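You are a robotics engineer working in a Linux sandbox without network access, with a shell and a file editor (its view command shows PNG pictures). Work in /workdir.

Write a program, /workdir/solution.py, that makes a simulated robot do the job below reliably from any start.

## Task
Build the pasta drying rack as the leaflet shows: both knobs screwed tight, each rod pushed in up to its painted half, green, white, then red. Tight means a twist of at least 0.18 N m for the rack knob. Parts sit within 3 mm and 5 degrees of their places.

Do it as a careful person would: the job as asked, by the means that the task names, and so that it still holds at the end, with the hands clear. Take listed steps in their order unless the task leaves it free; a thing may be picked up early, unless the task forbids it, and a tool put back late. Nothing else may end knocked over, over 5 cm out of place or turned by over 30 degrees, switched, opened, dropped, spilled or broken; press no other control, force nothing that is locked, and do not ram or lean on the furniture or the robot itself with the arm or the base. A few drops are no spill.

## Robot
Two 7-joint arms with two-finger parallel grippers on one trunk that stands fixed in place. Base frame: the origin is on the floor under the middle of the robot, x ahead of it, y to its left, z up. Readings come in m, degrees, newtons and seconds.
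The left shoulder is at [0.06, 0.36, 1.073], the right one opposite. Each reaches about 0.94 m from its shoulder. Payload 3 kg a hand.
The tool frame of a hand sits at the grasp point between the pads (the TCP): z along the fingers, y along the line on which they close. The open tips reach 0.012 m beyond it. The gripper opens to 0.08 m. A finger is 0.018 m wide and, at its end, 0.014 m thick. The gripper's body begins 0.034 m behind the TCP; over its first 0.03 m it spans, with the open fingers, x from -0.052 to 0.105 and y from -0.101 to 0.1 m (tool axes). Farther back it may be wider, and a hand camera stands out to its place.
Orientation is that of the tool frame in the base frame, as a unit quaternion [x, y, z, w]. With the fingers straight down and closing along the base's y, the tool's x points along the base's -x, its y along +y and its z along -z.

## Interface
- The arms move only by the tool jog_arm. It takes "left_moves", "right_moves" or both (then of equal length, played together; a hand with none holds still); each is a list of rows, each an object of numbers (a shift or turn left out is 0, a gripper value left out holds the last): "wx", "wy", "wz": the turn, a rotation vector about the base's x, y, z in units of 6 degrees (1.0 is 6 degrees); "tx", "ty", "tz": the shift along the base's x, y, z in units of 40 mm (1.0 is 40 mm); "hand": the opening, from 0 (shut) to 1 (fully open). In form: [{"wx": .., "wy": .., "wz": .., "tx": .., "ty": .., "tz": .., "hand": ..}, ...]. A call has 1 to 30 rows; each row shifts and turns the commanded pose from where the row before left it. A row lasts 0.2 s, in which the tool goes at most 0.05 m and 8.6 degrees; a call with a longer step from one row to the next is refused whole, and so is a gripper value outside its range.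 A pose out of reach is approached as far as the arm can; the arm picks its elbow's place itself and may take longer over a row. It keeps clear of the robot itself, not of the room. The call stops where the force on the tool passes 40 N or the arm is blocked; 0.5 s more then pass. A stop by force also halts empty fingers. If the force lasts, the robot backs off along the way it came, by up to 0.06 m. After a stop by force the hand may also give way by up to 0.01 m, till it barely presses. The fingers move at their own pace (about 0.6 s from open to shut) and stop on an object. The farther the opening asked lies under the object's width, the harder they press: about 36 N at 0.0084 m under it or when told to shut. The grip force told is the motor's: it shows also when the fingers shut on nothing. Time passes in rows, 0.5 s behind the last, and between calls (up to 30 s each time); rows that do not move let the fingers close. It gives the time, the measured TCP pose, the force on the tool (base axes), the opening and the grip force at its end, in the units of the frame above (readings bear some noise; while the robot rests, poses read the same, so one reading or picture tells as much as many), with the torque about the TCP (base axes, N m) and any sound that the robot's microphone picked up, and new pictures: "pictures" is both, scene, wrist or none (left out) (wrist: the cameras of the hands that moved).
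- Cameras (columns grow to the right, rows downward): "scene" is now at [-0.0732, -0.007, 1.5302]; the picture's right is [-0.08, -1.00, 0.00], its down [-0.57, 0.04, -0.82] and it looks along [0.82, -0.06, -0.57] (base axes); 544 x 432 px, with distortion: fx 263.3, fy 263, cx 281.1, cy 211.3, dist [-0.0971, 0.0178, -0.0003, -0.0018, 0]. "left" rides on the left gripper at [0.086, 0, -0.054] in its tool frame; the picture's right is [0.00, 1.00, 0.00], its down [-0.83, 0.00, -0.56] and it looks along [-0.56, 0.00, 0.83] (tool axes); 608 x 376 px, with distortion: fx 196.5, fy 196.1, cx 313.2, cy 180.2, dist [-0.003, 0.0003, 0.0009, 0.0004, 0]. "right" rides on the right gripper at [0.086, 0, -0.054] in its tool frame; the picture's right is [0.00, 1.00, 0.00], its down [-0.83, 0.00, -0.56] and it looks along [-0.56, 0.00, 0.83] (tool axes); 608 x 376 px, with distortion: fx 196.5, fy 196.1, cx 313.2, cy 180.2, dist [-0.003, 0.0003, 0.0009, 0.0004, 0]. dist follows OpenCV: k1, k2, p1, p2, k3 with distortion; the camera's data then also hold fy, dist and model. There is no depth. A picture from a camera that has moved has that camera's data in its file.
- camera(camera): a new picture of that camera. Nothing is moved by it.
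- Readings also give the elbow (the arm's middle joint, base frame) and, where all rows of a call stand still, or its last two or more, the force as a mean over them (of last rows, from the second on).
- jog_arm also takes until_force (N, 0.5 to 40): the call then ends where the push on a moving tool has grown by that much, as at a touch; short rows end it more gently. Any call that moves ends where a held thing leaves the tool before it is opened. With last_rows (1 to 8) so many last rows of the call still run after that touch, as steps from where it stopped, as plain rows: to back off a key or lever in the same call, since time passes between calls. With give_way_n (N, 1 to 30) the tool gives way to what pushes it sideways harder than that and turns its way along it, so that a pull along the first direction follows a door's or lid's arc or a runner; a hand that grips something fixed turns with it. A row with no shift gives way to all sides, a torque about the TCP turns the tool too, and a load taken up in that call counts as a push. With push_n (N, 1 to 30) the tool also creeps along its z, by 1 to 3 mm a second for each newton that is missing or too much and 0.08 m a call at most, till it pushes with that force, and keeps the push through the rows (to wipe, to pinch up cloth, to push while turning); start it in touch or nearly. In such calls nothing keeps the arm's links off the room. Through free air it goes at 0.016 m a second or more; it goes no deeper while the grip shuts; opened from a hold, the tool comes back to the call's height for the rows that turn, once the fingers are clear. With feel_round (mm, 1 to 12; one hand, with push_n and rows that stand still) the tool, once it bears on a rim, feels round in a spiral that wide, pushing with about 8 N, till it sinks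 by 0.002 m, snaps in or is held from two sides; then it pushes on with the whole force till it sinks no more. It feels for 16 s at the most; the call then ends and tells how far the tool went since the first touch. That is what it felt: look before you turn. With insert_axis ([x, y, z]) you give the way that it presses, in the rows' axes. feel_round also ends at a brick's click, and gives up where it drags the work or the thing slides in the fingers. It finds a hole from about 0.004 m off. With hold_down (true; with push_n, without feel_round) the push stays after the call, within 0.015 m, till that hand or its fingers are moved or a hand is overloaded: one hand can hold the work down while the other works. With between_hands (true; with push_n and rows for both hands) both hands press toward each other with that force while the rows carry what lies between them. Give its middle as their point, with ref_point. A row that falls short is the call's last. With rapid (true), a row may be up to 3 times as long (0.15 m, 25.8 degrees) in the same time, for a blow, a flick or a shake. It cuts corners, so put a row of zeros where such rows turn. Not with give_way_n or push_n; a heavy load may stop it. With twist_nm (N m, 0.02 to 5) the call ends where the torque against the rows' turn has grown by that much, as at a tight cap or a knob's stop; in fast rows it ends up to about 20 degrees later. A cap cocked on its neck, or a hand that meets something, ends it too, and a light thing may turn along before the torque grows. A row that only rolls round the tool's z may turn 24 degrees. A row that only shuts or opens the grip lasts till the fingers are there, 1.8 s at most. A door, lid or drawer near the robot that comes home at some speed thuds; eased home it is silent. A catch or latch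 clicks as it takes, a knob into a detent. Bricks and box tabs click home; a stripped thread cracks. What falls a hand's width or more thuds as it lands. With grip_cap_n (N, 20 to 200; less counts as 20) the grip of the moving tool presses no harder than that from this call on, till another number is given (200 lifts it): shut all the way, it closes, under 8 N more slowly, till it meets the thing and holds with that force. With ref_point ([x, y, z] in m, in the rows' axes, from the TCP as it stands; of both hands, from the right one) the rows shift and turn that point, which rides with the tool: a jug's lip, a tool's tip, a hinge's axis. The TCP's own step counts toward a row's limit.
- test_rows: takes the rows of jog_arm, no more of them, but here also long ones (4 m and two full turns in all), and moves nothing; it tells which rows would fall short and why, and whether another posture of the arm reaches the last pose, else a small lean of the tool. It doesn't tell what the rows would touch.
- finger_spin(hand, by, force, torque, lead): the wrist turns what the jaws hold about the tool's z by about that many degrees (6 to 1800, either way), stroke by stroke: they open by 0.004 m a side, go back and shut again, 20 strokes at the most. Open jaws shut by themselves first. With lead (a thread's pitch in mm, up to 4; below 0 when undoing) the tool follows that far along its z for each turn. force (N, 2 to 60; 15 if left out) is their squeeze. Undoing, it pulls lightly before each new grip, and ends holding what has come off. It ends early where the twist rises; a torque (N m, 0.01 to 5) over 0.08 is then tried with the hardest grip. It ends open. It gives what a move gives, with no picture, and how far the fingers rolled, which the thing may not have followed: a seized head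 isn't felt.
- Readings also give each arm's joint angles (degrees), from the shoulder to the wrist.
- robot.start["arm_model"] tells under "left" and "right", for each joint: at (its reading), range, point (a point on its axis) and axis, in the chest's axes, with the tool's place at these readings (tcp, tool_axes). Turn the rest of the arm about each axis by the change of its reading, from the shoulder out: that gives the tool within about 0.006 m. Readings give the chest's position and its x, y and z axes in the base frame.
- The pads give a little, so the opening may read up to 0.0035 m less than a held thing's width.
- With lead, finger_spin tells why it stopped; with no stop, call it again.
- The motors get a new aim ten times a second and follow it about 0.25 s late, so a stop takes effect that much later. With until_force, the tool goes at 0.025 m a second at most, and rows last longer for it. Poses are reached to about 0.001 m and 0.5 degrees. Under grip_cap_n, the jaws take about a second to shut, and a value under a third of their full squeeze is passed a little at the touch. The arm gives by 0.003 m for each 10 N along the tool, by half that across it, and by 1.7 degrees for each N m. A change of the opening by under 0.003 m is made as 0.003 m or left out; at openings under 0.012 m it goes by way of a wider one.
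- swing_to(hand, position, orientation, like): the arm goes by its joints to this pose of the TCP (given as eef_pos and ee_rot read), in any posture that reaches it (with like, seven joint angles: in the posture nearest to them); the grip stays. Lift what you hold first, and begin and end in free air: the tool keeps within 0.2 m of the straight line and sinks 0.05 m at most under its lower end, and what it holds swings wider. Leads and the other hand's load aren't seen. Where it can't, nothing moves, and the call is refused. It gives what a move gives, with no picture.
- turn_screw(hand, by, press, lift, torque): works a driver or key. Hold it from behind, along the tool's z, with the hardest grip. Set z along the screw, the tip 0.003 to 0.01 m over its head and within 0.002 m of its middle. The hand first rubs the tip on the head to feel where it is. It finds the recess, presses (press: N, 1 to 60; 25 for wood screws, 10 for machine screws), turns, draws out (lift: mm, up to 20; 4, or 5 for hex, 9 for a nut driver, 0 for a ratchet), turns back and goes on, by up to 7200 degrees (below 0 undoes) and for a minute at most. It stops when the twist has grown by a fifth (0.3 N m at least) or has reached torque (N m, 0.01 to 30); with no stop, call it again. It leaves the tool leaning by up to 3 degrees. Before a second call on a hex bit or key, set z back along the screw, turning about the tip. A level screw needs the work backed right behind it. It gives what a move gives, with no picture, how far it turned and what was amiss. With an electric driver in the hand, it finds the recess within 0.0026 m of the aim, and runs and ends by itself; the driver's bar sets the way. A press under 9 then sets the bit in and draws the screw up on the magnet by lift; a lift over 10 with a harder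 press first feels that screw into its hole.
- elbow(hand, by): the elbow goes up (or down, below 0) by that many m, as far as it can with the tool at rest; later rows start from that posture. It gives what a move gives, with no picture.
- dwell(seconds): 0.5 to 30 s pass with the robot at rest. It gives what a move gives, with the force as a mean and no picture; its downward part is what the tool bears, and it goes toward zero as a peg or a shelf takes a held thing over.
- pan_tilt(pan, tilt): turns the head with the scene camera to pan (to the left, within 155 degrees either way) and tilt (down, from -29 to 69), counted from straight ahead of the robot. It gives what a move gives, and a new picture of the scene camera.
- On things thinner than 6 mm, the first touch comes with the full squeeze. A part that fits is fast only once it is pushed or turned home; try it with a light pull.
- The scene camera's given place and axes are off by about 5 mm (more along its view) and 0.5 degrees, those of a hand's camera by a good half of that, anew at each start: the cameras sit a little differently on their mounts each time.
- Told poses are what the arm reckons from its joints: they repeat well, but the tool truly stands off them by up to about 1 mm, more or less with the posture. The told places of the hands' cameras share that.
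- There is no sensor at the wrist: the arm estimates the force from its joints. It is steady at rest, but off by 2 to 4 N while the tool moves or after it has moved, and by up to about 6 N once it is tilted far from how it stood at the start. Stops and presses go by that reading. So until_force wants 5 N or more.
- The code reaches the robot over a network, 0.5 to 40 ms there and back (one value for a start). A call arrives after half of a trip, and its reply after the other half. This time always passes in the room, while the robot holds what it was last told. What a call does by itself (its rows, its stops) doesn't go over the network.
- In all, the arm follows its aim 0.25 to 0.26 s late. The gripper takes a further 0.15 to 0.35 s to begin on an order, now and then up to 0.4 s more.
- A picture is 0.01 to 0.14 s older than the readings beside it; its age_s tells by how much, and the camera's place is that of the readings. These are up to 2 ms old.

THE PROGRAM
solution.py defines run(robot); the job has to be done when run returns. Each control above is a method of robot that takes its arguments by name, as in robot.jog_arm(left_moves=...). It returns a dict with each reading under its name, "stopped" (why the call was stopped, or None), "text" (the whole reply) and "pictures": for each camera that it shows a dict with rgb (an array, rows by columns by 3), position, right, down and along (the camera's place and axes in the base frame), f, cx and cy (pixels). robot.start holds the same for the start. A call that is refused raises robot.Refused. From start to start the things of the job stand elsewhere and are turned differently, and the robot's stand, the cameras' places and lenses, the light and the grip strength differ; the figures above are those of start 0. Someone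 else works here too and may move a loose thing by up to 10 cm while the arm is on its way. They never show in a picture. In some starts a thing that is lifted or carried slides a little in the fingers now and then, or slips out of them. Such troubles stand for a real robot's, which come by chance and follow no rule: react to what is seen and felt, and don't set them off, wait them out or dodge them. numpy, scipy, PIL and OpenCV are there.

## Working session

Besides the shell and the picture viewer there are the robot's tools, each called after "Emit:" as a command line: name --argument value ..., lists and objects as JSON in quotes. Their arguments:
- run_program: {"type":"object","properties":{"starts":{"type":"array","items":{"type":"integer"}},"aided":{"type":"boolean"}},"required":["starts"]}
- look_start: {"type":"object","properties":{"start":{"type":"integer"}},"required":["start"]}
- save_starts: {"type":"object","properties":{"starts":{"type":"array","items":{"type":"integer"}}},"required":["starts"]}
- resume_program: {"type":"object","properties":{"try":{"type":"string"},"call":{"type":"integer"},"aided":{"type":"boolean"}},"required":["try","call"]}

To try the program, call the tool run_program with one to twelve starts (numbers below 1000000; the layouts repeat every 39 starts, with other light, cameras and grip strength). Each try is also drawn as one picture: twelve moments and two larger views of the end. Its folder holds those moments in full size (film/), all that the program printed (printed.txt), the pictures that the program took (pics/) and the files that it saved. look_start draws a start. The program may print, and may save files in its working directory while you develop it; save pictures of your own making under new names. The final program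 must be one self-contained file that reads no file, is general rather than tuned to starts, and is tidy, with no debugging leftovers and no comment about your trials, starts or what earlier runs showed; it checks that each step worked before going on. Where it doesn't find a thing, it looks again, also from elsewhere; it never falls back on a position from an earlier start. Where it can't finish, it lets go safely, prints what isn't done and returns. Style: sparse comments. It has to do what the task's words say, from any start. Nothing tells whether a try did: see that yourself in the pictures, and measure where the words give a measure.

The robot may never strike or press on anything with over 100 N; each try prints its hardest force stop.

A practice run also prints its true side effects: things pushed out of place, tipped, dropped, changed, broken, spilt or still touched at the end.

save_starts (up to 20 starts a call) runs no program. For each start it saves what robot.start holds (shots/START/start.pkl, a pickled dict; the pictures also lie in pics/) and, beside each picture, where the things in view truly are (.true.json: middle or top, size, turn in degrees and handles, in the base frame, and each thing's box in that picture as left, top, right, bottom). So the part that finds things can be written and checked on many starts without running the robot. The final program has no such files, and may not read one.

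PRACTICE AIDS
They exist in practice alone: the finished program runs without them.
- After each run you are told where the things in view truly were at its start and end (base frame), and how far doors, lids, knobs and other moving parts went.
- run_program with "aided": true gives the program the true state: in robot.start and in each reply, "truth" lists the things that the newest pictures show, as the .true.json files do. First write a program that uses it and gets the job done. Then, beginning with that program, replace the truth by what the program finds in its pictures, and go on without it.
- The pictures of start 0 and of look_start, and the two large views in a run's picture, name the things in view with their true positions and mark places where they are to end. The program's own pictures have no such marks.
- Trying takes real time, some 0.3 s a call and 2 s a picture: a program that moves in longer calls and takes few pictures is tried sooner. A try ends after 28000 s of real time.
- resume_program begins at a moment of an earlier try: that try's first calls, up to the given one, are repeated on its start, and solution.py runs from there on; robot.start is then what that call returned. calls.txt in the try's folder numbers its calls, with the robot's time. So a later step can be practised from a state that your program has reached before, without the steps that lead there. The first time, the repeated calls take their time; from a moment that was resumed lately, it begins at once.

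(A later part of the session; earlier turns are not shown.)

```bash
cd /workdir; ls; ls src; cat mk.sh; wc -l src/*.py devlog.py; cat src/a_head.py src/b_shapes.py
```

```text
__pycache__
an1.py
an2.py
cam.py
dev.py
devlog.py
kin.py
lay.py
lg.sh
mk.sh
mont.py
mounts.pkl
parts
pics
pr.sh
runs
shots
snaps.py
solution.py
src
start0
t1.py
t2.py
t3.py
t4.py
t5.py
t6.py
t7.py
t8.py
v
a_head.py
b_shapes.py
c_vision.py
d_arm.py
e_job.py
x_run.py
#!/bin/bash
cd /workdir; cat src/[a-z]_*.py > solution.py
[ "$1" = final ] || cat devlog.py >> solution.py
python3 -m py_compile solution.py && wc -l solution.py
   55 src/a_head.py
  102 src/b_shapes.py
  241 src/c_vision.py
  132 src/d_arm.py
  283 src/e_job.py
    8 src/x_run.py
   64 devlog.py
  885 total
"""Builds the pasta drying rack: posts, rail, knobs, then the rods by colour."""
import itertools

import cv2
import numpy as np
from scipy.optimize import least_squares
from scipy.spatial import ConvexHull
from scipy.spatial.transform import Rotation

X, Y, Z = np.eye(3)
TABLE = 0.76
WOOD, DARK, GREEN, WHITE, RED, BLACK, OTHER = range(7)


# ---------------------------------------------------------------- poses (4 x 4)

def move(*p):
    pose = np.eye(4)
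    pose[:3, 3] = p[0] if len(p) == 1 else p
    return pose


def turn(axis, degrees=1.0):
    pose = np.eye(4)
    pose[:3, :3] = Rotation.from_rotvec(np.asarray(axis, float) * degrees, degrees=True).as_matrix()
    return pose


def inverse(pose):
    return np.linalg.inv(pose)


def apply(pose, points):
    return np.asarray(points, float) @ pose[:3, :3].T + pose[:3, 3]


def place(pose):
    return pose[:3, 3].copy()


def heading(pose):
    return np.degrees(np.arctan2(pose[1, 0], pose[0, 0]))


def rotation_between(a, b):
    return Rotation.from_matrix(b[:3, :3] @ a[:3, :3].T).as_rotvec(degrees=True)


def norm(v):
    return np.linalg.norm(v, axis=-1)


def unit(v):
    return v / (norm(v)[..., None] + 1e-12)


# ---------------------------------------------------------------- shapes of the kit

class Solid:
    """A convex piece. Each edge is: its ends, its two faces' normals, the way outward."""

    def __init__(self, colour, points, holes=()):
        points = np.array(points, float)
        hull = ConvexHull(points)
        self.colour = colour
        self.planes = np.unique(hull.equations.round(6), axis=0)
        self.centre = (points.min(0) + points.max(0)) / 2
        self.radius = norm(points - self.centre).max()
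        edges = []
        for i, k in itertools.product(range(len(hull.simplices)), range(3)):
            j = hull.neighbors[i, k]
            a, b = hull.equations[[i, j], :3]
            if j > i and a @ b < 0.999:
                edges.append([*points[np.delete(hull.simplices[i], k)], a, b, a + b])
        self.first_hole = len(edges)
        for rim, normal in holes:
            for a, b in zip(rim, np.roll(rim, 1, 0)):
                edges.append([a, b, normal, normal, unit((a + b) / 2 - rim.mean(0))])
        self.edges = np.array(edges)


def ring(centre, axis, radius, corners=24):
    angle = (np.arange(corners) + 0.5) * 2 * np.pi / corners
    u, v = np.roll(axis, 1), np.roll(axis, 2)
    return np.array(centre) + radius / np.cos(np.pi / corners) ** (1 if corners == 4 else 0.5) * (
        np.outer(np.cos(angle), u) + np.outer(np.sin(angle), v))


def block(colour, half_x, half_y, low, high, at=(0, 0), holes=()):
    return Solid(colour, list(itertools.product(
        (at[0] - half_x, at[0] + half_x), (at[1] - half_y, at[1] + half_y), (low, high))), holes)


def turned(colour, axis, profile):
    return Solid(colour, np.vstack([ring(axis * t, axis, r) for t, r in profile]))


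SOCKET_Y, SOCKET_FLOOR, BASE_TOP, COLLAR_TOP = 0.14, 0.007, 0.0214, 0.0377
TENON, POST_TOP, STUD_TOP = 0.031, 0.191, 0.229
RAIL_HALF, HOLE_PITCH = np.array([0.013, 0.1587, 0.015]), 0.035
KNOB_RADIUS, KNOB_HEIGHT = 0.016, 0.027
ROD_HALF, PAINT_END = 0.118, -0.013
BOARD_TOP, HOLDER_TOP, PEDESTAL_TOP, RAIL_REST, ROD_REST = 0.0132, 0.047, 0.034, 0.037, 0.0295
HOLDERS = [(0.004, -0.055), (0.076, -0.055)]
PEDESTALS = [(-0.075, -0.055), (-0.075, 0.025)]
CRADLES = [0.036 * k for k in range(3, -4, -1)]

BASE = [block(WOOD, 0.0692, 0.1694, 0.0007, BASE_TOP)] + [
    block(WOOD, 0.0195, 0.0195, BASE_TOP, COLLAR_TOP, (0, y), [(ring((0, y, COLLAR_TOP), Z, 0.008, 4), Z)])
    for y in (-SOCKET_Y, SOCKET_Y)]
POST = [block(WOOD, 0.0115, 0.0115, TENON, POST_TOP), block(WOOD, 0.0075, 0.0075, 0, TENON),
        turned(OTHER, Z, [(POST_TOP, 0.003), (STUD_TOP, 0.003)])]
RAIL = [block(WOOD, RAIL_HALF[0], RAIL_HALF[1], -RAIL_HALF[2], RAIL_HALF[2], holes=(
    [(ring((s * 0.0118, k * HOLE_PITCH, 0), X, 0.006, 16), s * X) for k in range(-3, 4) for s in (-1, 1)]
    + [(ring((0, y, s * 0.013), Z, 0.0042, 12), s * Z) for y in (-SOCKET_Y, SOCKET_Y) for s in (-1, 1)]))]
KNOB = [turned(WOOD, Z, [(0, KNOB_RADIUS), (0.0215, KNOB_RADIUS), (KNOB_HEIGHT, 0.0112)])]
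ROD = {colour: [turned(colour, X, [(-ROD_HALF, 0.0052), (-0.115, 0.0075), (PAINT_END, 0.0075)]),
                turned(WOOD, X, [(PAINT_END, 0.006), (0.114, 0.006), (ROD_HALF, 0.004)])]
       for colour in (GREEN, WHITE, RED)}
POST_BOARD = ([block(DARK, 0.1095, 0.0995, 0.0005, BOARD_TOP)]
              + [block(DARK, 0.0145, 0.0145, BOARD_TOP, HOLDER_TOP, at) for at in HOLDERS]
              + [block(DARK, 0.022, 0.022, BOARD_TOP, PEDESTAL_TOP, at) for at in PEDESTALS])
RAIL_BOARD = [block(DARK, 0.0345, 0.1695, 0.0005, BOARD_TOP)]
ROD_BOARD = [block(DARK, 0.1445, 0.1205, 0.0005, BOARD_TOP)]


def gripper(opening):
    solids = [block(OTHER, 0.034, 0.102, -0.16, -0.033)]
    for side in (-1, 1):
        solids.append(block(BLACK, 0.0086, 0.0048, -0.0068, 0.0094, (0.0003, side * (opening / 2 + 0.0047))))
        for outline in ([(0.0096, 0.009), (0.0155, 0.009), (0.0096, -0.007), (0.018, -0.007)],
                        [(0.0096, -0.007), (0.019, -0.007), (0.032, -0.024), (0.033, -0.036), (0.008, -0.036)]):
            solids.append(Solid(OTHER, [(x, side * (opening / 2 + y), z) for y, z in outline for x in (-0.009, 0.009)]))
    return solids


class Thing:
    def __init__(self, solids, pose):
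        self.solids, self.pose = solids, pose


def first_hit(things, eye, rays):
    """For each ray from the eye: the index of the thing it meets first, and that spot's colour."""
    depth = np.full(len(rays), np.inf)
    owner, colour = np.full(len(rays), -1), np.full(len(rays), OTHER)
    rays = unit(rays)
    for index, thing in enumerate(things):
        start, ways = apply(inverse(thing.pose), eye), rays @ thing.pose[:3, :3]
        for solid in thing.solids:
            near = np.flatnonzero(norm(np.cross(ways, solid.centre - start)) < solid.radius)
            slope = ways[near] @ solid.planes[:, :3].T
            at = -(solid.planes[:, :3] @ start + solid.planes[:, 3]) / (slope + 1e-12)
            enter = np.where(slope < 0, at, 0).max(1, initial=0)
            hit = (enter > 0) & (enter < np.where(slope >= 0, at, 9).min(1, initial=9)) & (enter < depth[near])
            depth[near[hit]], owner[near[hit]], colour[near[hit]] = enter[hit], index, solid.colour
    return owner, colour
```

```bash
cd /workdir; cat src/c_vision.py
```

```text
# ---------------------------------------------------------------- vision

# Typical log(R/B), log(R/G) and log(G) of each colour against the table top, and their spreads.
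TINTS = np.array([[0.6, 0.225, -0.4], [0.58, 0.3, -1.1], [0.0, -0.35, -0.5], [0.1, 0.04, 0.0],
                  [0.88, 0.78, -0.9], [0.1, 0.05, -1.5], [0, 0, 0]], np.float32)
SPREADS = np.array([[0.16, 0.08, 0.6], [0.2, 0.1, 0.45], [0.2, 0.15, 0.7], [0.16, 0.1, 0.45],
                    [0.28, 0.2, 0.7], [0.5, 0.25, 0.5], [9, 9, 9]], np.float32)
OUTLINE, CREASE, HOLE = range(3)


class View:
    """An undistorted picture, its camera's pose, and where the grippers were."""

    def __init__(self, picture, pose, hands, grey):
        self.pose, self.hands = pose, hands
        self.lens = np.array([[picture['f'], 0, picture['cx']],
                              [0, picture.get('fy', picture['f']), picture['cy']], [0, 0, 1]])
        self.image = cv2.undistort(np.asarray(picture['rgb'], np.float32), self.lens,
                                   np.array(picture.get('dist', np.zeros(5)), float))
        spots = np.mgrid[0.58:0.98:0.008, -0.4:0.62:0.008, TABLE:TABLE + 1].reshape(3, -1).T
        pixels, inside = self.project(spots)
        seen = self.read(pixels[None])[0][inside]
        seen = seen[(np.abs(np.log((seen[:, 0] + 4) / (seen[:, 2] + 4))) < 0.25) & (seen[:, 1] > 70)]
        self.grey = np.median(seen, 0) if len(seen) > 150 else grey

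    def project(self, points):
        local = apply(inverse(self.pose), points) @ self.lens.T
        pixels = local[..., :2] / np.maximum(local[..., 2:], 1e-3)
        inside = ((pixels > 4) & (pixels < np.array(self.image.shape[1::-1]) - 5)).all(-1)
        return pixels, inside & (local[..., 2] > 0.02)

    def rays(self, pixels):
        return np.c_[pixels, np.ones(len(pixels))] @ inverse(self.lens).T @ self.pose[:3, :3].T

    def read(self, pixels):
        return cv2.remap(self.image, pixels.astype(np.float32), None, cv2.INTER_LINEAR,
                         borderMode=cv2.BORDER_REPLICATE)

    def likeness(self, rgb, colour):
        r, g, b = np.moveaxis(np.log((rgb + 4) / (self.grey + 4)), -1, 0)
        far = (((np.stack([r - b, r - g, g], -1) - TINTS[colour]) / SPREADS[colour]) ** 2).sum(-1)
        return 1 / (1 + (far / 4.5) ** 2)


class Edges:
    """Points along a thing's visible edges, each with the edge strength found across it."""

    def __init__(self, view, thing, scene, span):
        self.view, self.thing, self.span = view, thing, span
        self._sample()
        self._keep_visible(scene + view.hands)
        self.score = self._measure() if len(self.points) else np.zeros((0, 4 * span + 1), np.float32)

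    def _sample(self):
        view, pose = self.view, self.thing.pose
        eye = apply(inverse(pose), place(view.pose))
        solids = self.thing.solids
        a, b, n1, n2, out = np.vstack([s.edges for s in solids]).transpose(1, 0, 2)
        hole = np.concatenate([np.arange(len(s.edges)) >= s.first_hole for s in solids])
        colour = np.concatenate([np.full(len(s.edges), s.colour) for s in solids])
        f1, f2 = ((unit(eye - a) * n).sum(1) for n in (n1, n2))
        kind = np.select([hole & (f1 > 0.4), f1 * f2 < 0, (np.minimum(f1, f2) > 0.12) & ((n1 * n2).sum(1) < 0.75)],
                         [HOLE, OUTLINE, CREASE], -1)
        length = norm(b - a)
        count = np.where((kind >= 0) & (colour != OTHER), np.ceil(length / 0.001), 0).astype(int)
        edge = np.repeat(np.arange(len(a)), count)
        along = (np.arange(len(edge)) - (np.cumsum(count) - count)[edge] + 0.5) / count[edge]
        points = apply(pose, a[edge] + along[:, None] * (b - a)[edge])
        step = ((b - a) / np.maximum(count, 1)[:, None])[edge] @ pose[:3, :3].T
        pixels, inside = view.project(points)
        gone = np.cumsum(inside * norm(view.project(points + step)[0] - pixels) / np.where(hole[edge], 2, 4))
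        keep = np.flatnonzero(np.diff(np.floor(gone), prepend=0) > 0)
        self.edge, self.points, self.pixels = edge[keep], points[keep], pixels[keep]
        self.kind, self.inner = kind[self.edge], colour[self.edge]
        sight = self.points - place(view.pose)
        across = np.cross(step[keep], sight)
        across *= np.sign((across * (out[self.edge] @ pose[:3, :3].T)).sum(1))[:, None]
        normals = across @ view.pose[:3, :2] / np.diag(view.lens)[:2]
        self.normals = unit(normals)
        self.gain = across / (norm(normals) * (sight @ view.pose[:3, 2]) + 1e-18)[:, None]

    def _keep_visible(self, scene):
        scene = [self.thing] + [t for t in scene if t is not self.thing]
        (owner, colour), (beyond, self.outer) = (
            first_hit(scene, place(self.view.pose), self.view.rays(self.pixels + side * self.normals))
            for side in (-1.5, 2))
        keep = (owner == 0) & (colour == self.inner) & ((self.kind == OUTLINE) | (beyond == 0))
        keep &= ~np.isin(beyond, [i for i, t in enumerate(scene) if i and t in self.view.hands])
        for name in 'edge points pixels kind inner outer normals gain'.split():
            setattr(self, name, getattr(self, name)[keep])
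        self.clear = (self.kind == HOLE) | (self.inner != self.outer)
        self.weight = np.where(self.clear, 1, 0.4) / np.sqrt(1 + np.bincount(self.edge)[self.edge] / 12)

    def _measure(self):
        offsets = np.arange(-2 * self.span - 5, 2 * self.span + 6) / 2
        line = self.pixels[:, None] + offsets[:, None] * self.normals[:, None]
        beside = (self.normals[:, ::-1] * [-1, 1])[:, None] * np.where(self.kind == HOLE, 0.5, 1.3)[:, None, None]
        rgb = sum(self.view.read(line + k * beside) for k in (-1, 0, 1)) / 3
        inner, outer = rgb[:, 1:-9], rgb[:, 9:-1]
        slope = norm(rgb[:, 2:-2][:, 4:] + rgb[:, 2:-2][:, 3:-1] - rgb[:, 2:-2][:, 1:-3] - rgb[:, 2:-2][:, :-4])
        left, middle, right = slope[:, :-2], slope[:, 1:-1], slope[:, 2:]
        self.found = offsets[5:-5] + np.clip((right - left) / (4 * (2 * middle - left - right) + 1e-6), -0.25, 0.25)
        own, other, kind = self.inner[:, None], self.outer[:, None], self.kind[:, None]
        like = self.view.likeness
        brighter = np.tanh(6 * np.log((inner[..., 1] + 4) / (outer[..., 1] + 4)))
        fitting = np.select(
            [kind == HOLE, other == OTHER, (own == WOOD) & (other == DARK), (own == DARK) & (other == WOOD)],
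            [like(outer, own) * np.maximum(-brighter, 0), like(inner, own) * (1 - 0.75 * like(outer, own)),
             like(inner, own) * like(outer, other) * (0.6 + 0.4 * brighter),
             like(inner, own) * like(outer, other) * (0.6 - 0.4 * brighter)],
            like(inner, own) * like(outer, other))
        strength = np.tanh((middle / (0.22 * (rgb[:, 5:-5].mean(-1) + 30))) ** 2)
        return (strength * fitting * (middle >= left) * (middle > right)).astype(np.float32)

    def support(self):
        """For each of the thing's axes: the plain edge points that the picture bears out, and all."""
        borne = self.score[:, 2 * self.span - 3:2 * self.span + 4].max(1, initial=0) > 0.2
        share = unit(self.gain @ self.thing.pose[:3, :3]) ** 2 * self.clear[:, None]
        return np.array([borne @ share, share.sum(0)])


class Freedom:
    """Lets things or views move as one in a frame, or each alike in its own; spreads in mm and degrees."""

    def __init__(self, members, spreads, frame=None):
        self.members, self.frame = members, frame
        self.spreads = np.array(spreads, float) * np.repeat([1e-3, np.pi / 180], 3)
        self.used = np.zeros(6)

    def slopes(self, edges):
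        slopes = np.zeros((len(edges.points), 6))
        for member, sign in ((edges.thing, 1), (edges.view, -1)):
            if member in self.members:
                frame = member.pose if self.frame is None else self.frame
                lever = np.cross(edges.points - place(frame), edges.gain)
                slopes += sign * np.c_[edges.gain @ frame[:3, :3], lever @ frame[:3, :3]]
        return slopes * self.spreads

    def shift(self, step):
        self.used += step
        step = step * self.spreads
        change = move(step[:3]) @ turn(np.degrees(step[3:]))
        for member in self.members:
            frame = member.pose if self.frame is None else self.frame
            member.pose = frame @ change @ inverse(frame) @ member.pose


def fit(views, things, scene, freedoms, span=16, pads=False):
    """Moves the freedoms until the things' edges lie on the pictures'. Gives each thing's support."""
    random = np.random.default_rng(0)
    for reach in (span, span // 2, 3, 3):
        edges = [Edges(view, thing, scene, reach) for view in views for thing in things + view.hands[:pads]]
        score, weight = np.vstack([e.score for e in edges]), np.concatenate([e.weight for e in edges])
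        if len(score) < 8:
            return {thing: 0.0 for thing in things}
        found = np.vstack([e.found for e in edges if len(e.points)])
        slopes = np.vstack([np.hstack([f.slopes(e) for f in freedoms]) for e in edges])
        used = np.concatenate([f.used for f in freedoms])
        step = np.zeros(len(used))
        if reach > 3:
            step = _search(score * weight[:, None], slopes, used, random)
        for window in (1.6, 1.1, 0.8, 0.7):
            near = score * np.exp(-0.5 * ((found - (slopes @ step)[:, None]) / window) ** 2)
            rows, best = np.arange(len(near)), near.argmax(1)
            pull = slopes.T * near[rows, best] * weight / 0.5 ** 2
            step = np.linalg.solve(pull @ slopes + np.eye(len(step)), pull @ found[rows, best] - used)
        for freedom, part in zip(freedoms, step.reshape(-1, 6)):
            freedom.shift(part)
    return {thing: _share(*sum(e.support() for e in edges if e.thing is thing)) for thing in things}


def _share(borne, seen):
    return min(borne.sum() / max(seen.sum(), 12), ((borne + 2) / (seen + 2)).min() + 0.15)


def _search(score, slopes, used, random):
    """Tries many steps of each freedom in turn, ever finer, for the most edge strength."""
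    step = np.zeros(len(used))
    centre = score.shape[1] // 2
    for scale, blur in ((1.2, 4), (0.5, 3), (0.2, 2), (0.08, 1.5)):
        kernel = np.exp(-0.5 * (np.arange(-8, 9) / blur) ** 2).astype(np.float32)
        soft = np.minimum(cv2.filter2D(score.astype(np.float32), -1, kernel[None], borderType=cv2.BORDER_CONSTANT),
                          1.2 * score.max(1, keepdims=True))
        for first in range(0, len(used), 6):
            block = slice(first, first + 6)
            rows = np.flatnonzero(slopes[:, block].any(1))
            if not len(rows) or norm(slopes[rows, block]).max() < 1:
                continue
            thin = len(rows) // 300 + 1
            rows = rows[::thin]
            tries = np.vstack([np.zeros(6), scale * random.normal(size=(600, 6)) * slopes[:, block].any(0)])
            index = np.rint(2 * (slopes[rows] @ step + tries @ slopes[rows, block].T)).astype(int) + centre
            gain = thin * (soft[rows, np.clip(index, 0, 2 * centre)] * (np.abs(index - centre) <= centre)).sum(1)
            step[block] += tries[np.argmax(gain - 0.5 * norm(used[block] + step[block] + tries) ** 2)]
    return step


def search(views, solids, rest, around, reach, headings, scene=()):
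    """Where a thing lying in the pose `rest` best matches the pictures' colours, near a place."""
    inner, outer, colours = [], [], []
    for solid in solids:
        corners = apply(rest, solid.edges[:, :2].reshape(-1, 3))
        low, high = corners.min(0), corners.max(0)
        if solid.colour == OTHER or any(solid is not s and s.radius > 3 * solid.radius for s in solids):
            continue
        half, middle = (high - low)[:2] / 2, (high + low)[:2] / 2
        angle = np.linspace(0, 2 * np.pi, 24, endpoint=False)
        rim = np.c_[np.cos(angle), np.sin(angle)]
        rim /= np.abs(rim).max(1, keepdims=True)
        height = np.full(len(rim), high[2] - min(0.007, (high[2] - low[2]) / 4))
        inner.append(np.c_[middle + rim * np.maximum(half - 0.008, half / 3), height])
        outer.append(np.c_[middle + rim * (half + 0.008), height])
        colours += [solid.colour] * len(rim)
    inner, outer, colours = np.vstack(inner), np.vstack(outer), np.array(colours)
    cell, level = 0.003, inner[:, 2].mean()
    size, border = int(reach / cell), int(np.abs(outer[:, :2]).max() * 1.5 / cell) + 2
    ticks = np.arange(-size - border, size + border + 1) * cell
    grid = np.stack(np.meshgrid(around[0] + ticks, around[1] + ticks, [level], indexing='ij'), -1)[:, :, 0]
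    maps = {colour: np.zeros(grid.shape[:2], np.float32) for colour in set(colours)}
    weight = np.full(grid.shape[:2], 1e-3, np.float32)
    for view in views:
        pixels, inside = view.project(grid)
        rays = grid[inside] - place(view.pose)
        inside[inside] = first_hit(view.hands + list(scene), place(view.pose), rays)[0] < 0
        weight += inside
        for colour in maps:
            maps[colour] += inside * view.likeness(view.read(pixels), colour)
    results = []
    for angle in headings:
        total = 0
        for points, sign in ((inner, 1), (outer, -0.7)):
            cells = np.rint(apply(turn(Z, angle), points)[:, :2] / cell).astype(int) + border
            for (i, j), colour in zip(cells, colours):
                window = np.s_[i:i + 2 * size + 1, j:j + 2 * size + 1]
                total = total + sign * maps[colour][window] / weight[window]
        i, j = np.unravel_index(total.argmax(), total.shape)
        spot = np.array([around[0] + (i - size) * cell, around[1] + (j - size) * cell, 0])
        results.append((total[i, j] / len(inner), move(spot) @ turn(Z, angle) @ rest))
    return sorted(results, key=lambda r: -r[0])
```

```bash
cd /workdir; cat src/d_arm.py src/e_job.py src/x_run.py; cat devlog.py
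```

```text
# ---------------------------------------------------------------- arms

class Failed(Exception):
    """A step did not work out and may be tried again."""


def tool_pose(position, yaw=0, lean=0, side=0):
    """Fingers down, then leaning their tips forward and to the left, then turned about the vertical."""
    return move(position) @ turn(Z, yaw) @ turn(X, side) @ turn(Y, 180 - lean)


def raised(pose, height):
    return move(0, 0, height) @ pose


class Arm:
    def __init__(self, job, name, side):
        self.job, self.name = job, name
        self.shoulder = np.array([0.06, 0.36 * side, 1.073])
        self.rest = tool_pose((0.48, 0.45 * side, 1.1))
        self.aim = self.pose
        self.held = self.grip = None
        self.grey = np.array([140, 143, 150], np.float32)
        picture = job.state['pictures'][name]
        camera = move(picture['position'])
        camera[:3, :3] = np.array([picture['right'], picture['down'], picture['along']]).T
        self.mount = inverse(self.pose) @ camera

    @property
    def pose(self):
        pose = move(self.job.state[self.name + '_eef_pos'])
        pose[:3, :3] = Rotation.from_quat(self.job.state[self.name + '_ee_rot']).as_matrix()
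        return pose

    @property
    def opening(self):
        return self.job.state[self.name + '_opening']

    def spare(self, *poses):
        """How much reach is left at the farthest of these poses."""
        def left_over(pose):
            wrist = apply(pose, -0.207 * Z) - self.shoulder
            along = wrist @ pose[:3, 2]
            return 0.716 - np.hypot(along, norm(wrist - along * pose[:3, 2]) - 0.088)
        return min(map(left_over, poses))

    def choose(self, holds, poses):
        """The first hold on a part that reaches all its poses with ease, else the one that reaches best."""
        return max(holds, key=lambda hold: min(0.015, self.spare(*(pose @ hold for pose in poses))))

    def bearing(self, point):
        return np.degrees(np.arctan2(*(point - self.shoulder)[1::-1]))

    def rows(self, poses, step=0.048, spin=8.4):
        rows = []
        for pose in poses:
            shift, rotation = place(pose) - place(self.aim), rotation_between(self.aim, pose)
            count = int(np.ceil(max(norm(shift) / step, norm(rotation) / spin, 1)))
            values = np.r_[shift / 0.04, rotation / 6] / count
            rows += [dict(zip(('tx', 'ty', 'tz', 'wx', 'wy', 'wz'), values.tolist())) for _ in range(count)]
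            self.aim = pose
        return rows

    def jog(self, rows, **options):
        """Plays rows. False if they ended at the touch or twist that was asked for."""
        for first in range(0, len(rows), 30):
            reply = self.job.call('jog_arm', **{self.name + '_moves': rows[first:first + 30]}, **options)
            if self.held:
                self.held.pose = self.pose @ self.grip
            short = 'out of reach' in reply['text']
            if reply['stopped'] or short:
                self.aim = self.pose
                if 'left the tool' in reply['text']:
                    self.held = None
                    raise Failed('a part slipped out of the fingers')
                if short or 'asked' not in reply['text']:
                    raise Failed(f"the {self.name} arm {'fell short' if short else 'was stopped'}")
                return False
        return True

    def go(self, *poses, step=0.048, spin=8.4, opening=None, **options):
        rows = self.rows(poses, step, spin)
        if opening is not None:
            rows[0]['hand'] = opening / 0.08
        return self.jog(rows, **options)

    def correction(self, wanted):
        """The aim that brings the measured pose to the wanted one."""
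        aim = turn(rotation_between(self.pose, wanted)) @ self.aim
        aim[:3, 3] = place(self.aim) + place(wanted) - place(self.pose)
        return aim

    def bring(self, *poses, **options):
        """Moves the held part through poses of its own."""
        return self.go(*(pose @ inverse(self.grip) for pose in poses), **options)

    def adjust(self, pose):
        self.go(self.correction(pose @ inverse(self.grip)), step=0.01, spin=3)

    def slide(self, shift, **options):
        return self.go(move(shift) @ self.aim, **options)

    def press(self, shift, force, step=0.004):
        """Goes straight on until it touches. True if it did."""
        start = self.aim
        if self.slide(shift, step=step, until_force=force):
            return False
        self.aim = move(unit(shift) * ((place(self.pose) - place(start)) @ unit(shift))) @ start
        return True

    def fingers(self, opening):
        self.jog([{'hand': opening / 0.08}])

    def release(self, opening):
        self.held = None
        self.fingers(opening)

    def swing(self, pose):
        """Goes by its joints to a pose in free air, ending in the arm's plain posture."""
        self.job.call('swing_to', hand=self.name, position=place(pose).tolist(), like=[10, 10, 0, 110, 0, 50, 10],
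                      orientation=Rotation.from_matrix(pose[:3, :3]).as_quat().tolist())
        self.aim = self.pose

    def look(self):
        picture = self.job.robot.camera(camera=self.name)['pictures'][self.name]
        arms = sorted((self.job.left, self.job.right), key=lambda arm: arm is not self)
        hands = [Thing(gripper(arm.opening), arm.pose) for arm in arms]
        view = View(picture, self.pose @ self.mount, hands, self.grey)
        self.grey = view.grey
        return view


# ---------------------------------------------------------------- the job

SEEN = 0.5
ROD_ORDER = [GREEN] * 2 + [WHITE] * 3 + [RED] * 2
NUDGES = [np.array([x, y, 0]) * 0.003 for x, y in ((0, 0), (0, 0), (1, 0), (-1, 0), (0, 1), (0, -1))]
THREAD_PITCH = 0.00125
RAIL_HOLD = tool_pose((0, HOLE_PITCH / 2, 0.009), 90, -35)


def carry_along(group, pose):
    change = pose @ inverse(group[0].pose)
    for thing in group:
        thing.pose = change @ thing.pose


def level(pose):
    return move(place(pose)) @ turn(Z, heading(pose))


class Job:
    def __init__(self, robot):
        self.robot, self.state = robot, robot.start
        self.left, self.right = Arm(self, 'left', 1), Arm(self, 'right', -1)
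        self.base = Thing(BASE, move(0, 0, TABLE))
        self.post_board = Thing(POST_BOARD, move(0, 0, TABLE))
        self.rail_board = Thing(RAIL_BOARD, move(0, 0, TABLE))
        self.rod_board = Thing(ROD_BOARD, move(0, 0, TABLE))
        self.posts = [Thing(POST, move(*at, TABLE + HOLDER_TOP - TENON)) for at in HOLDERS]
        self.knobs = [Thing(KNOB, move(*at, TABLE + PEDESTAL_TOP)) for at in PEDESTALS]
        self.rail = Thing(RAIL, move(0, 0, TABLE + RAIL_REST))
        self.rods = []
        self.rack = [self.base]
        self.groups = [self.rack, [self.post_board, *self.posts, *self.knobs],
                       [self.rod_board], [self.rail_board, self.rail]]

    def call(self, name, **arguments):
        self.state = getattr(self.robot, name)(**arguments)
        return self.state

    @property
    def scene(self):
        return [self.base, self.post_board, self.rail_board, self.rod_board, self.rail,
                *self.posts, *self.knobs, *self.rods]

    def regroup(self, part, group=None):
        for other in self.groups:
            if part in other:
                other.remove(part)
        if group is not None:
            group.append(part)

    # ---- finding things

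    def align(self, views, group, spreads, span=16):
        """Fits a group as one piece. Keeps the result only if the pictures bear it out."""
        before = group[0].pose
        support = fit(views, group, self.scene, [Freedom(group, spreads, before)], span)
        if max(support[thing] for thing in group[:4]) > SEEN and (support[group[0]] > SEEN or group is self.rack):
            return True
        carry_along(group, before)
        return False

    def find(self, views, group, around, reach):
        """Searches the table for a group that stands on its first member."""
        lead = group[0]
        before = lead.pose
        in_the_way = [self.base] if lead is self.rail_board else []
        for _, pose in search(views, lead.solids, move(0, 0, TABLE), around, reach, range(-30, 31, 3), in_the_way)[:3]:
            carry_along(group, pose)
            if self.align(views, group, (8, 12, 0, 0, 0, 1.5), 20):
                return True
        carry_along(group, before)
        return False

    def survey(self):
        """Finds the kit, and from several sides of it how the hand cameras sit on their mounts."""
        left, right = self.left, self.right
        right.go(tool_pose((0.56, -0.25, 1.1), 10), opening=0.08)
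        left.go(tool_pose((0.6, 0.2, 1.1)), opening=0.08)
        shots = {left: [left.look()], right: [right.look()]}
        for views in shots.values():
            fit(views, [], [], [Freedom(views, (2.5, 2.5, 5, 0, 0, 0))], 12, pads=True)
        self.keep_mounts(shots)
        missing = self.groups
        for y in (None, 0.35, 0.05):
            if y is not None:
                left.go(tool_pose((0.58, y, 1.16)))
                shots[left].append(left.look())
            missing = [g for g in missing if not self.find(shots[left] + shots[right], g, (0.78, 0.1), 0.5)]
            if not missing:
                break
        else:
            raise Failed('the kit was not found')
        x, y, _ = place(self.base.pose)
        for arm, at, yaw, lean in ((left, (x - 0.16, y + 0.12, 1.06), -50, 12), (right, (x - 0.2, y - 0.26, 1.03), 50, 15),
                                   (right, (x - 0.24, y - 0.36, 1.0), -10, 10), (left, (x - 0.17, y + 0.03, 1.02), 45, 10)):
            arm.go(tool_pose(at, yaw, lean))
            shots[arm].append(arm.look())
        views = shots[left] + shots[right]
        freedoms = ([Freedom(own, (1.5, 1.5, 2, 0.25, 0.25, 0.25)) for own in shots.values()]
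                    + [Freedom(group, (3, 3, 0, 0, 0, 0.5), group[0].pose) for group in self.groups]
                    + [Freedom([self.rail], (1, 2, 0, 0, 0, 0.3))]
                    + [Freedom([view], (0.3, 0.3, 0.3, 0.05, 0.05, 0.05)) for view in views])
        fit(views, [t for t in self.scene if t not in self.knobs], self.scene, freedoms, 8, pads=True)
        for view, own in zip(views, freedoms[-len(views):]):
            own.shift(-own.used)
        self.keep_mounts(shots)
        right.go(right.rest)

    @staticmethod
    def keep_mounts(shots):
        for arm, views in shots.items():
            arm.mount = inverse(views[0].hands[0].pose) @ views[0].pose

    def overview(self):
        """Looks at the base and the post board from above."""
        x, y, _ = place(self.base.pose)
        self.left.go(tool_pose((x - 0.19, y + 0.14, 1.08), 0, 15))
        views = [self.left.look()]
        for group in (self.rack, self.groups[1], self.groups[3]):
            if not (self.align(views, group, (4, 4, 0, 0, 0, 1.5)) or self.find(views, group, place(group[0].pose), 0.14)):
                raise Failed('something has been moved out of sight')
        return views

    def see_rack(self, views):
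        if not (self.align(views, self.rack, (3, 3, 0.3, 0.1, 0.1, 1)) or self.align(views, self.rack, (12, 12, 0, 0, 0, 4), 28)):
            raise Failed('the rack is not where it was')

    # ---- handling parts

    def pick(self, arm, part, hold, opening, width, spreads, above=0.05):
        """Comes down on a part, looking once more just before, and grips it."""
        for _ in range(3):
            before = place(part.pose)
            arm.go(raised(part.pose @ hold, above), opening=opening)
            if not self.align([arm.look()], [part], spreads, 24):
                raise Failed('a part is not where it was')
            if norm(place(part.pose) - before) < 0.005:
                break
        near = arm.correction(raised(part.pose @ hold, 0.025))
        arm.go(near, raised(near, -0.025), step=0.0125)
        arm.fingers(0)
        if abs(arm.opening - width) > 0.0035:
            arm.fingers(opening)
            raise Failed('the grip missed')
        off = inverse(part.pose @ hold) @ arm.pose
        arm.held, arm.grip = part, inverse(hold @ move(off[0, 3], 0, off[2, 3]) @ turn(Y, rotation_between(np.eye(4), off)[1]))
        self.regroup(part)

    def see_grip(self, arm, views):
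        """Measures how the part lies in the fingers now."""
        part, before = arm.held, arm.held.pose
        support = fit(views, [part], self.scene, [Freedom([part], (8, 0.5, 8, 0.3, 4, 0.3), arm.pose)], 28)[part]
        change = inverse(arm.pose) @ part.pose @ inverse(arm.grip)
        if support < SEEN or (norm(place(change)) < 0.003 and norm(rotation_between(np.eye(4), change)) < 1.5):
            part.pose = before
            support = fit(views, [part], self.scene, [Freedom([part], (0.4, 0.4, 0.4, 0.2, 0.3, 0.2), arm.pose)], 8)[part]
        if support < 0.35:
            part.pose = before
            raise Failed('the held part cannot be made out')
        arm.grip = inverse(arm.pose) @ part.pose

    def put_down(self, arm, seat, hover, measure):
        """Lowers the held part from above into its seat, feeling about if it lands on the rim."""
        part = arm.held
        for nudge in NUDGES:
            measure()
            arm.adjust(move(nudge + hover * Z) @ seat())
            start = arm.aim
            for force in (6, 9):
                arm.press((seat()[2, 3] - part.pose[2, 3] - 0.005) * Z, force)
                left_over = part.pose[2, 3] - seat()[2, 3]
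                if left_over < 0.003:
                    return
                if left_over > hover - 0.018:
                    break
            arm.go(start, step=0.015)
        raise Failed('a part does not go in')

    # ---- the base

    def socket(self, side):
        return self.base.pose @ move(0, side * SOCKET_Y, SOCKET_FLOOR)

    def rail_seat(self):
        return self.base.pose @ move(0, 0, SOCKET_FLOOR + POST_TOP + RAIL_HALF[2])

    def draw_base_near(self):
        """Slides the base toward the robot until the rail can be set on it."""
        arm = self.left
        hover = lambda: raised(self.rail_seat(), 0.05) @ RAIL_HOLD
        if arm.spare(hover()) > 0.002:
            return
        x, y, _ = place(self.base.pose)
        way = [tool_pose((x - 0.14, y, 1.05), -80), tool_pose((x - 0.11, y, 1.0), -170, -20)]
        arm.go(*way, opening=0.06)
        for _ in range(4):
            pull = 0.006 - arm.spare(hover())
            touch = self.base.pose @ tool_pose((-0.03, 0, BASE_TOP + 0.015), -170, -32)
            arm.go(raised(touch, 0.06), raised(touch, 0.012))
            arm.press(-0.022 * Z, 6, 0.003)
            arm.slide(-0.011 * Z, step=0.004)
            end = move(-pull * X) @ arm.aim
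            end[:3, :3] = turn(Z, -heading(self.base.pose))[:3, :3] @ end[:3, :3]
            arm.go(end, step=0.005, spin=1)
            arm.slide(0.14 * Z - 0.03 * X)
            self.base.pose = move(-0.8 * pull * X) @ self.base.pose
            self.see_rack([arm.look()])
            if arm.spare(hover()) > 0.002:
                break
        arm.go(*way[::-1], opening=0.08)
        if arm.spare(hover()) < 0:
            raise Failed('the base stays out of reach')

    # ---- posts

    def set_post(self, post, side):
        arm = self.left
        seat = lambda: self.socket(side)
        if not arm.held:
            self.overview()
            holds = [tool_pose((0, 0, POST_TOP + 0.017), yaw, lean) for lean in (15, 22, 29, 36, 42) for yaw in (-15, -30)]
            hold = arm.choose(holds, [post.pose, raised(post.pose, 0.075), seat(), raised(seat(), 0.06)])
            arm.go(move(-0.06, 0, 0.08) @ post.pose @ hold, opening=0.04)
            self.pick(arm, post, hold, 0.04, 0.005, (4, 4, 0.3, 0.3, 0.3, 1))
            arm.slide(0.075 * Z, step=0.015)
            self.see_grip(arm, [arm.look()])
            height = seat()[2, 3] + 0.075 - post.pose[2, 3]
            arm.bring(move(-0.03, -0.07, height) @ level(post.pose), move(-0.04, 0, 0.075) @ seat())
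        arm.bring(raised(seat(), 0.06))

        def measure():
            views = [arm.look()]
            self.see_grip(arm, views)
            self.see_rack(views)
        self.put_down(arm, seat, 0.041, measure)
        arm.release(0.04)
        post.pose = seat()
        arm.slide(0.05 * Z - 0.015 * X, step=0.02)
        self.confirm([arm.look()], post, seat, (1, 1, 8, 0.5, 0.5, 1))

    def confirm(self, views, part, seat, spreads):
        """Checks that a part sits at its place, and from then on counts it to the rack."""
        self.see_rack(views)
        part.pose = seat()
        if not self.align(views, [part], spreads) or norm(place(part.pose) - place(seat())) > 0.003:
            raise Failed('a part does not sit at its place')
        part.pose = seat()
        self.regroup(part, self.rack)

    # ---- rail

    def set_rail(self):
        arm, eye, rail = self.left, self.right, self.rail
        if not arm.held:
            self.overview()
            arm.go(tool_pose(place(rail.pose) + 0.22 * Z - 0.03 * X, 45), raised(rail.pose, 0.15) @ tool_pose((0, 0, 0), 90),
                   opening=0.048)
            self.pick(arm, rail, RAIL_HOLD, 0.048, 0.026, (3, 4, 0.3, 0, 0, 1), 0.08)
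            arm.slide(0.05 * Z, step=0.0125)
            self.see_grip(arm, [arm.look()])
            arm.bring(raised(level(rail.pose), self.rail_seat()[2, 3] + 0.06 - rail.pose[2, 3]))
        arm.bring(raised(self.rail_seat(), 0.05))
        eye.go(self.base.pose @ tool_pose((-0.15, -0.26, 0.32), 45, 40))

        def measure():
            views = [arm.look(), eye.look()]
            self.see_rack(views)
            self.see_grip(arm, views)
            fit(views, self.rack + [rail], self.scene,
                [Freedom(self.rack, (1, 1, 0.3, 0.1, 0.1, 0.3), self.base.pose), Freedom([rail], (1, 0.3, 1, 0.1, 0.3, 0.1), arm.pose),
                 Freedom(views[1:], (1, 1, 1, 0.15, 0.15, 0.15))], 8)
            arm.grip = inverse(arm.pose) @ rail.pose
        self.put_down(arm, self.rail_seat, 0.047, measure)
        arm.release(0.048)
        rail.pose = self.rail_seat()
        at = place(arm.aim)
        arm.go(move(-0.01, 0.01, 0.06) @ arm.aim, tool_pose(at + [-0.15, 0.1, 0.09], 45), tool_pose(at + [-0.2, 0.12, 0.1], 0, 15),
               opening=0.048)
        self.confirm([arm.look(), eye.look()], rail, self.rail_seat, (1, 1, 8, 1.5, 0.5, 0.5))
        eye.go(eye.rest)


def run(robot):
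    job = Job(robot)
    job.survey()
    job.draw_base_near()
    job.set_post(job.posts[0], -1)
    job.set_post(job.posts[1], 1)
    job.set_rail()

# ======================================================== development logging
import pickle, time, traceback, sys
def say(*a):
    with open('log.txt', 'a') as f: print(*a, file=f)
def fm(v, k=1): return '[' + ' '.join(('%.' + str(k) + 'f') % x for x in v) + ']'
class Spy:
    def __init__(s, robot): s.r = robot; s.start = robot.start; s.n = 0; s.last = robot.start; s.truth = {}; s.Refused = robot.Refused; s.job = None
    def where(s):
        f = sys._getframe(2); out = []
        while f:
            if isinstance(f.f_locals.get('self'), Job) and f.f_code.co_name not in ('call', 'attempt', 'build'): out.append(f.f_code.co_name)
            f = f.f_back
        return '/'.join(out[::-1][-2:])
    def __getattr__(s, name):
        def f(**kw):
            L = getattr(s.r, name)(**kw); s.n += 1; tag = s.where()
            if name == 'camera':
                h = kw['camera']; p = dict(L['pictures'][h]); p.update(cam=h, tag=tag, n=s.n, truth=L.get('truth'))
                p['state'] = {k: v for k, v in s.last.items() if k not in ('pictures', 'arm_model', 'truth')}
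                p['png'] = cv2.imencode('.png', p.pop('rgb'))[1]
                j = s.job; p['mount'] = getattr(j, h).mount; p['scene'] = [(label(t), t.pose) for t in j.scene]
                pickle.dump(p, open('snap_%03d.pkl' % s.n, 'wb'))
                if L.get('truth'): s.truth = L['truth']
                say(s.n, 'look', h, tag)
                return L
            s.last = L; h = kw.get('hand') or ('left' if 'left_moves' in kw else 'right')
            known = ('t:', 'left_', 'right_', 'chest', 'head', 'left joints allow', 'right joints allow')
            extra = ' | '.join(l for l in L['text'].split('\n') if not l.startswith(known))
            aim = getattr(s.job, h).aim; R = np.eye(4); R[:3, :3] = Rotation.from_quat(L[h + '_ee_rot']).as_matrix(); p = np.array(L[h + '_eef_pos'])
            say(s.n, 't%.0f' % L['t'], h[0], tag, fm(p * 1000), 'e', fm((p - place(aim)) * 1000), fm(rotation_between(aim, R)), 'F', fm(L[h + '_contact_force'], 0),
                'Tz', L[h + '_wrist_torque'][2], 'o%.1f' % (L[h + '_opening'] * 1000), 'q', fm(L[h + '_joint angles'], 0), extra)
            return L
        return f
def label(t):
    for k, v in dict(base=BASE, post=POST, rail=RAIL, knob=KNOB, green=ROD[GREEN], white=ROD[WHITE], red=ROD[RED], pboard=POST_BOARD, rboard=RAIL_BOARD, dboard=ROD_BOARD).items():
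        if t.solids is v: return k
TRUE = dict(base='pasta rack base', post='rack post', rail='rack rail', knob='rack knob', green='green drying rod', white='white drying rod', red='red drying rod', pboard='post board', rboard='rail board', dboard='rod board')
def error(t):
    k = label(t); T = [x for x in SPY.truth if x['name'] == TRUE[k]]
    c = apply(t.pose, Z * dict(post=0.1145, knob=0.0135).get(k, 0))
    if not T: return fm(c * 1000, 0) + ' %.1f' % heading(t.pose)
    x = min(T, key=lambda x: norm(np.array(x['centre']) - c)); d = (c - x['centre']) * 1000
    if k == 'base' or 'board' in k: d = d[:2]
    return 'err' + fm(d) + ('' if k == 'knob' else ' %.1f' % ((heading(t.pose) - x['yaw'] - 90 + 45) % 90 - 45)) + (' tilt%d' % x['tilt'] if x['tilt'] % 90 else '')
_fit = fit
def fit(views, things, scene, freedoms, *a, **kw):
    t0 = time.process_time(); before = [t.pose for t in things]; r = _fit(views, things, scene, freedoms, *a, **kw)
    say('      fit %.1fs' % (time.process_time() - t0), '; '.join('%s %.2f d%.1f %s' % (label(t), r[t], norm(place(t.pose) - place(b)) * 1000, error(t)) for t, b in list(zip(things, before))[:7]))
    return r
_init = Job.__init__
def _spy_init(self, robot): robot.job = self; _init(self, robot)
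Job.__init__ = _spy_init
_failed = Failed.__init__
def _say_failed(self, *a): say('FAILED', *a); _failed(self, *a)
Failed.__init__ = _say_failed
_run = run
def run(robot):
    global SPY
    SPY = Spy(robot)
    try: _run(SPY)
    except Exception as e:
        say(traceback.format_exc()); print('CRASH', repr(e)[:100], 'at call', SPY.n)
    for a in (SPY.job.left, SPY.job.right): say('mount', a.name, fm(place(a.mount) * 1000))
```

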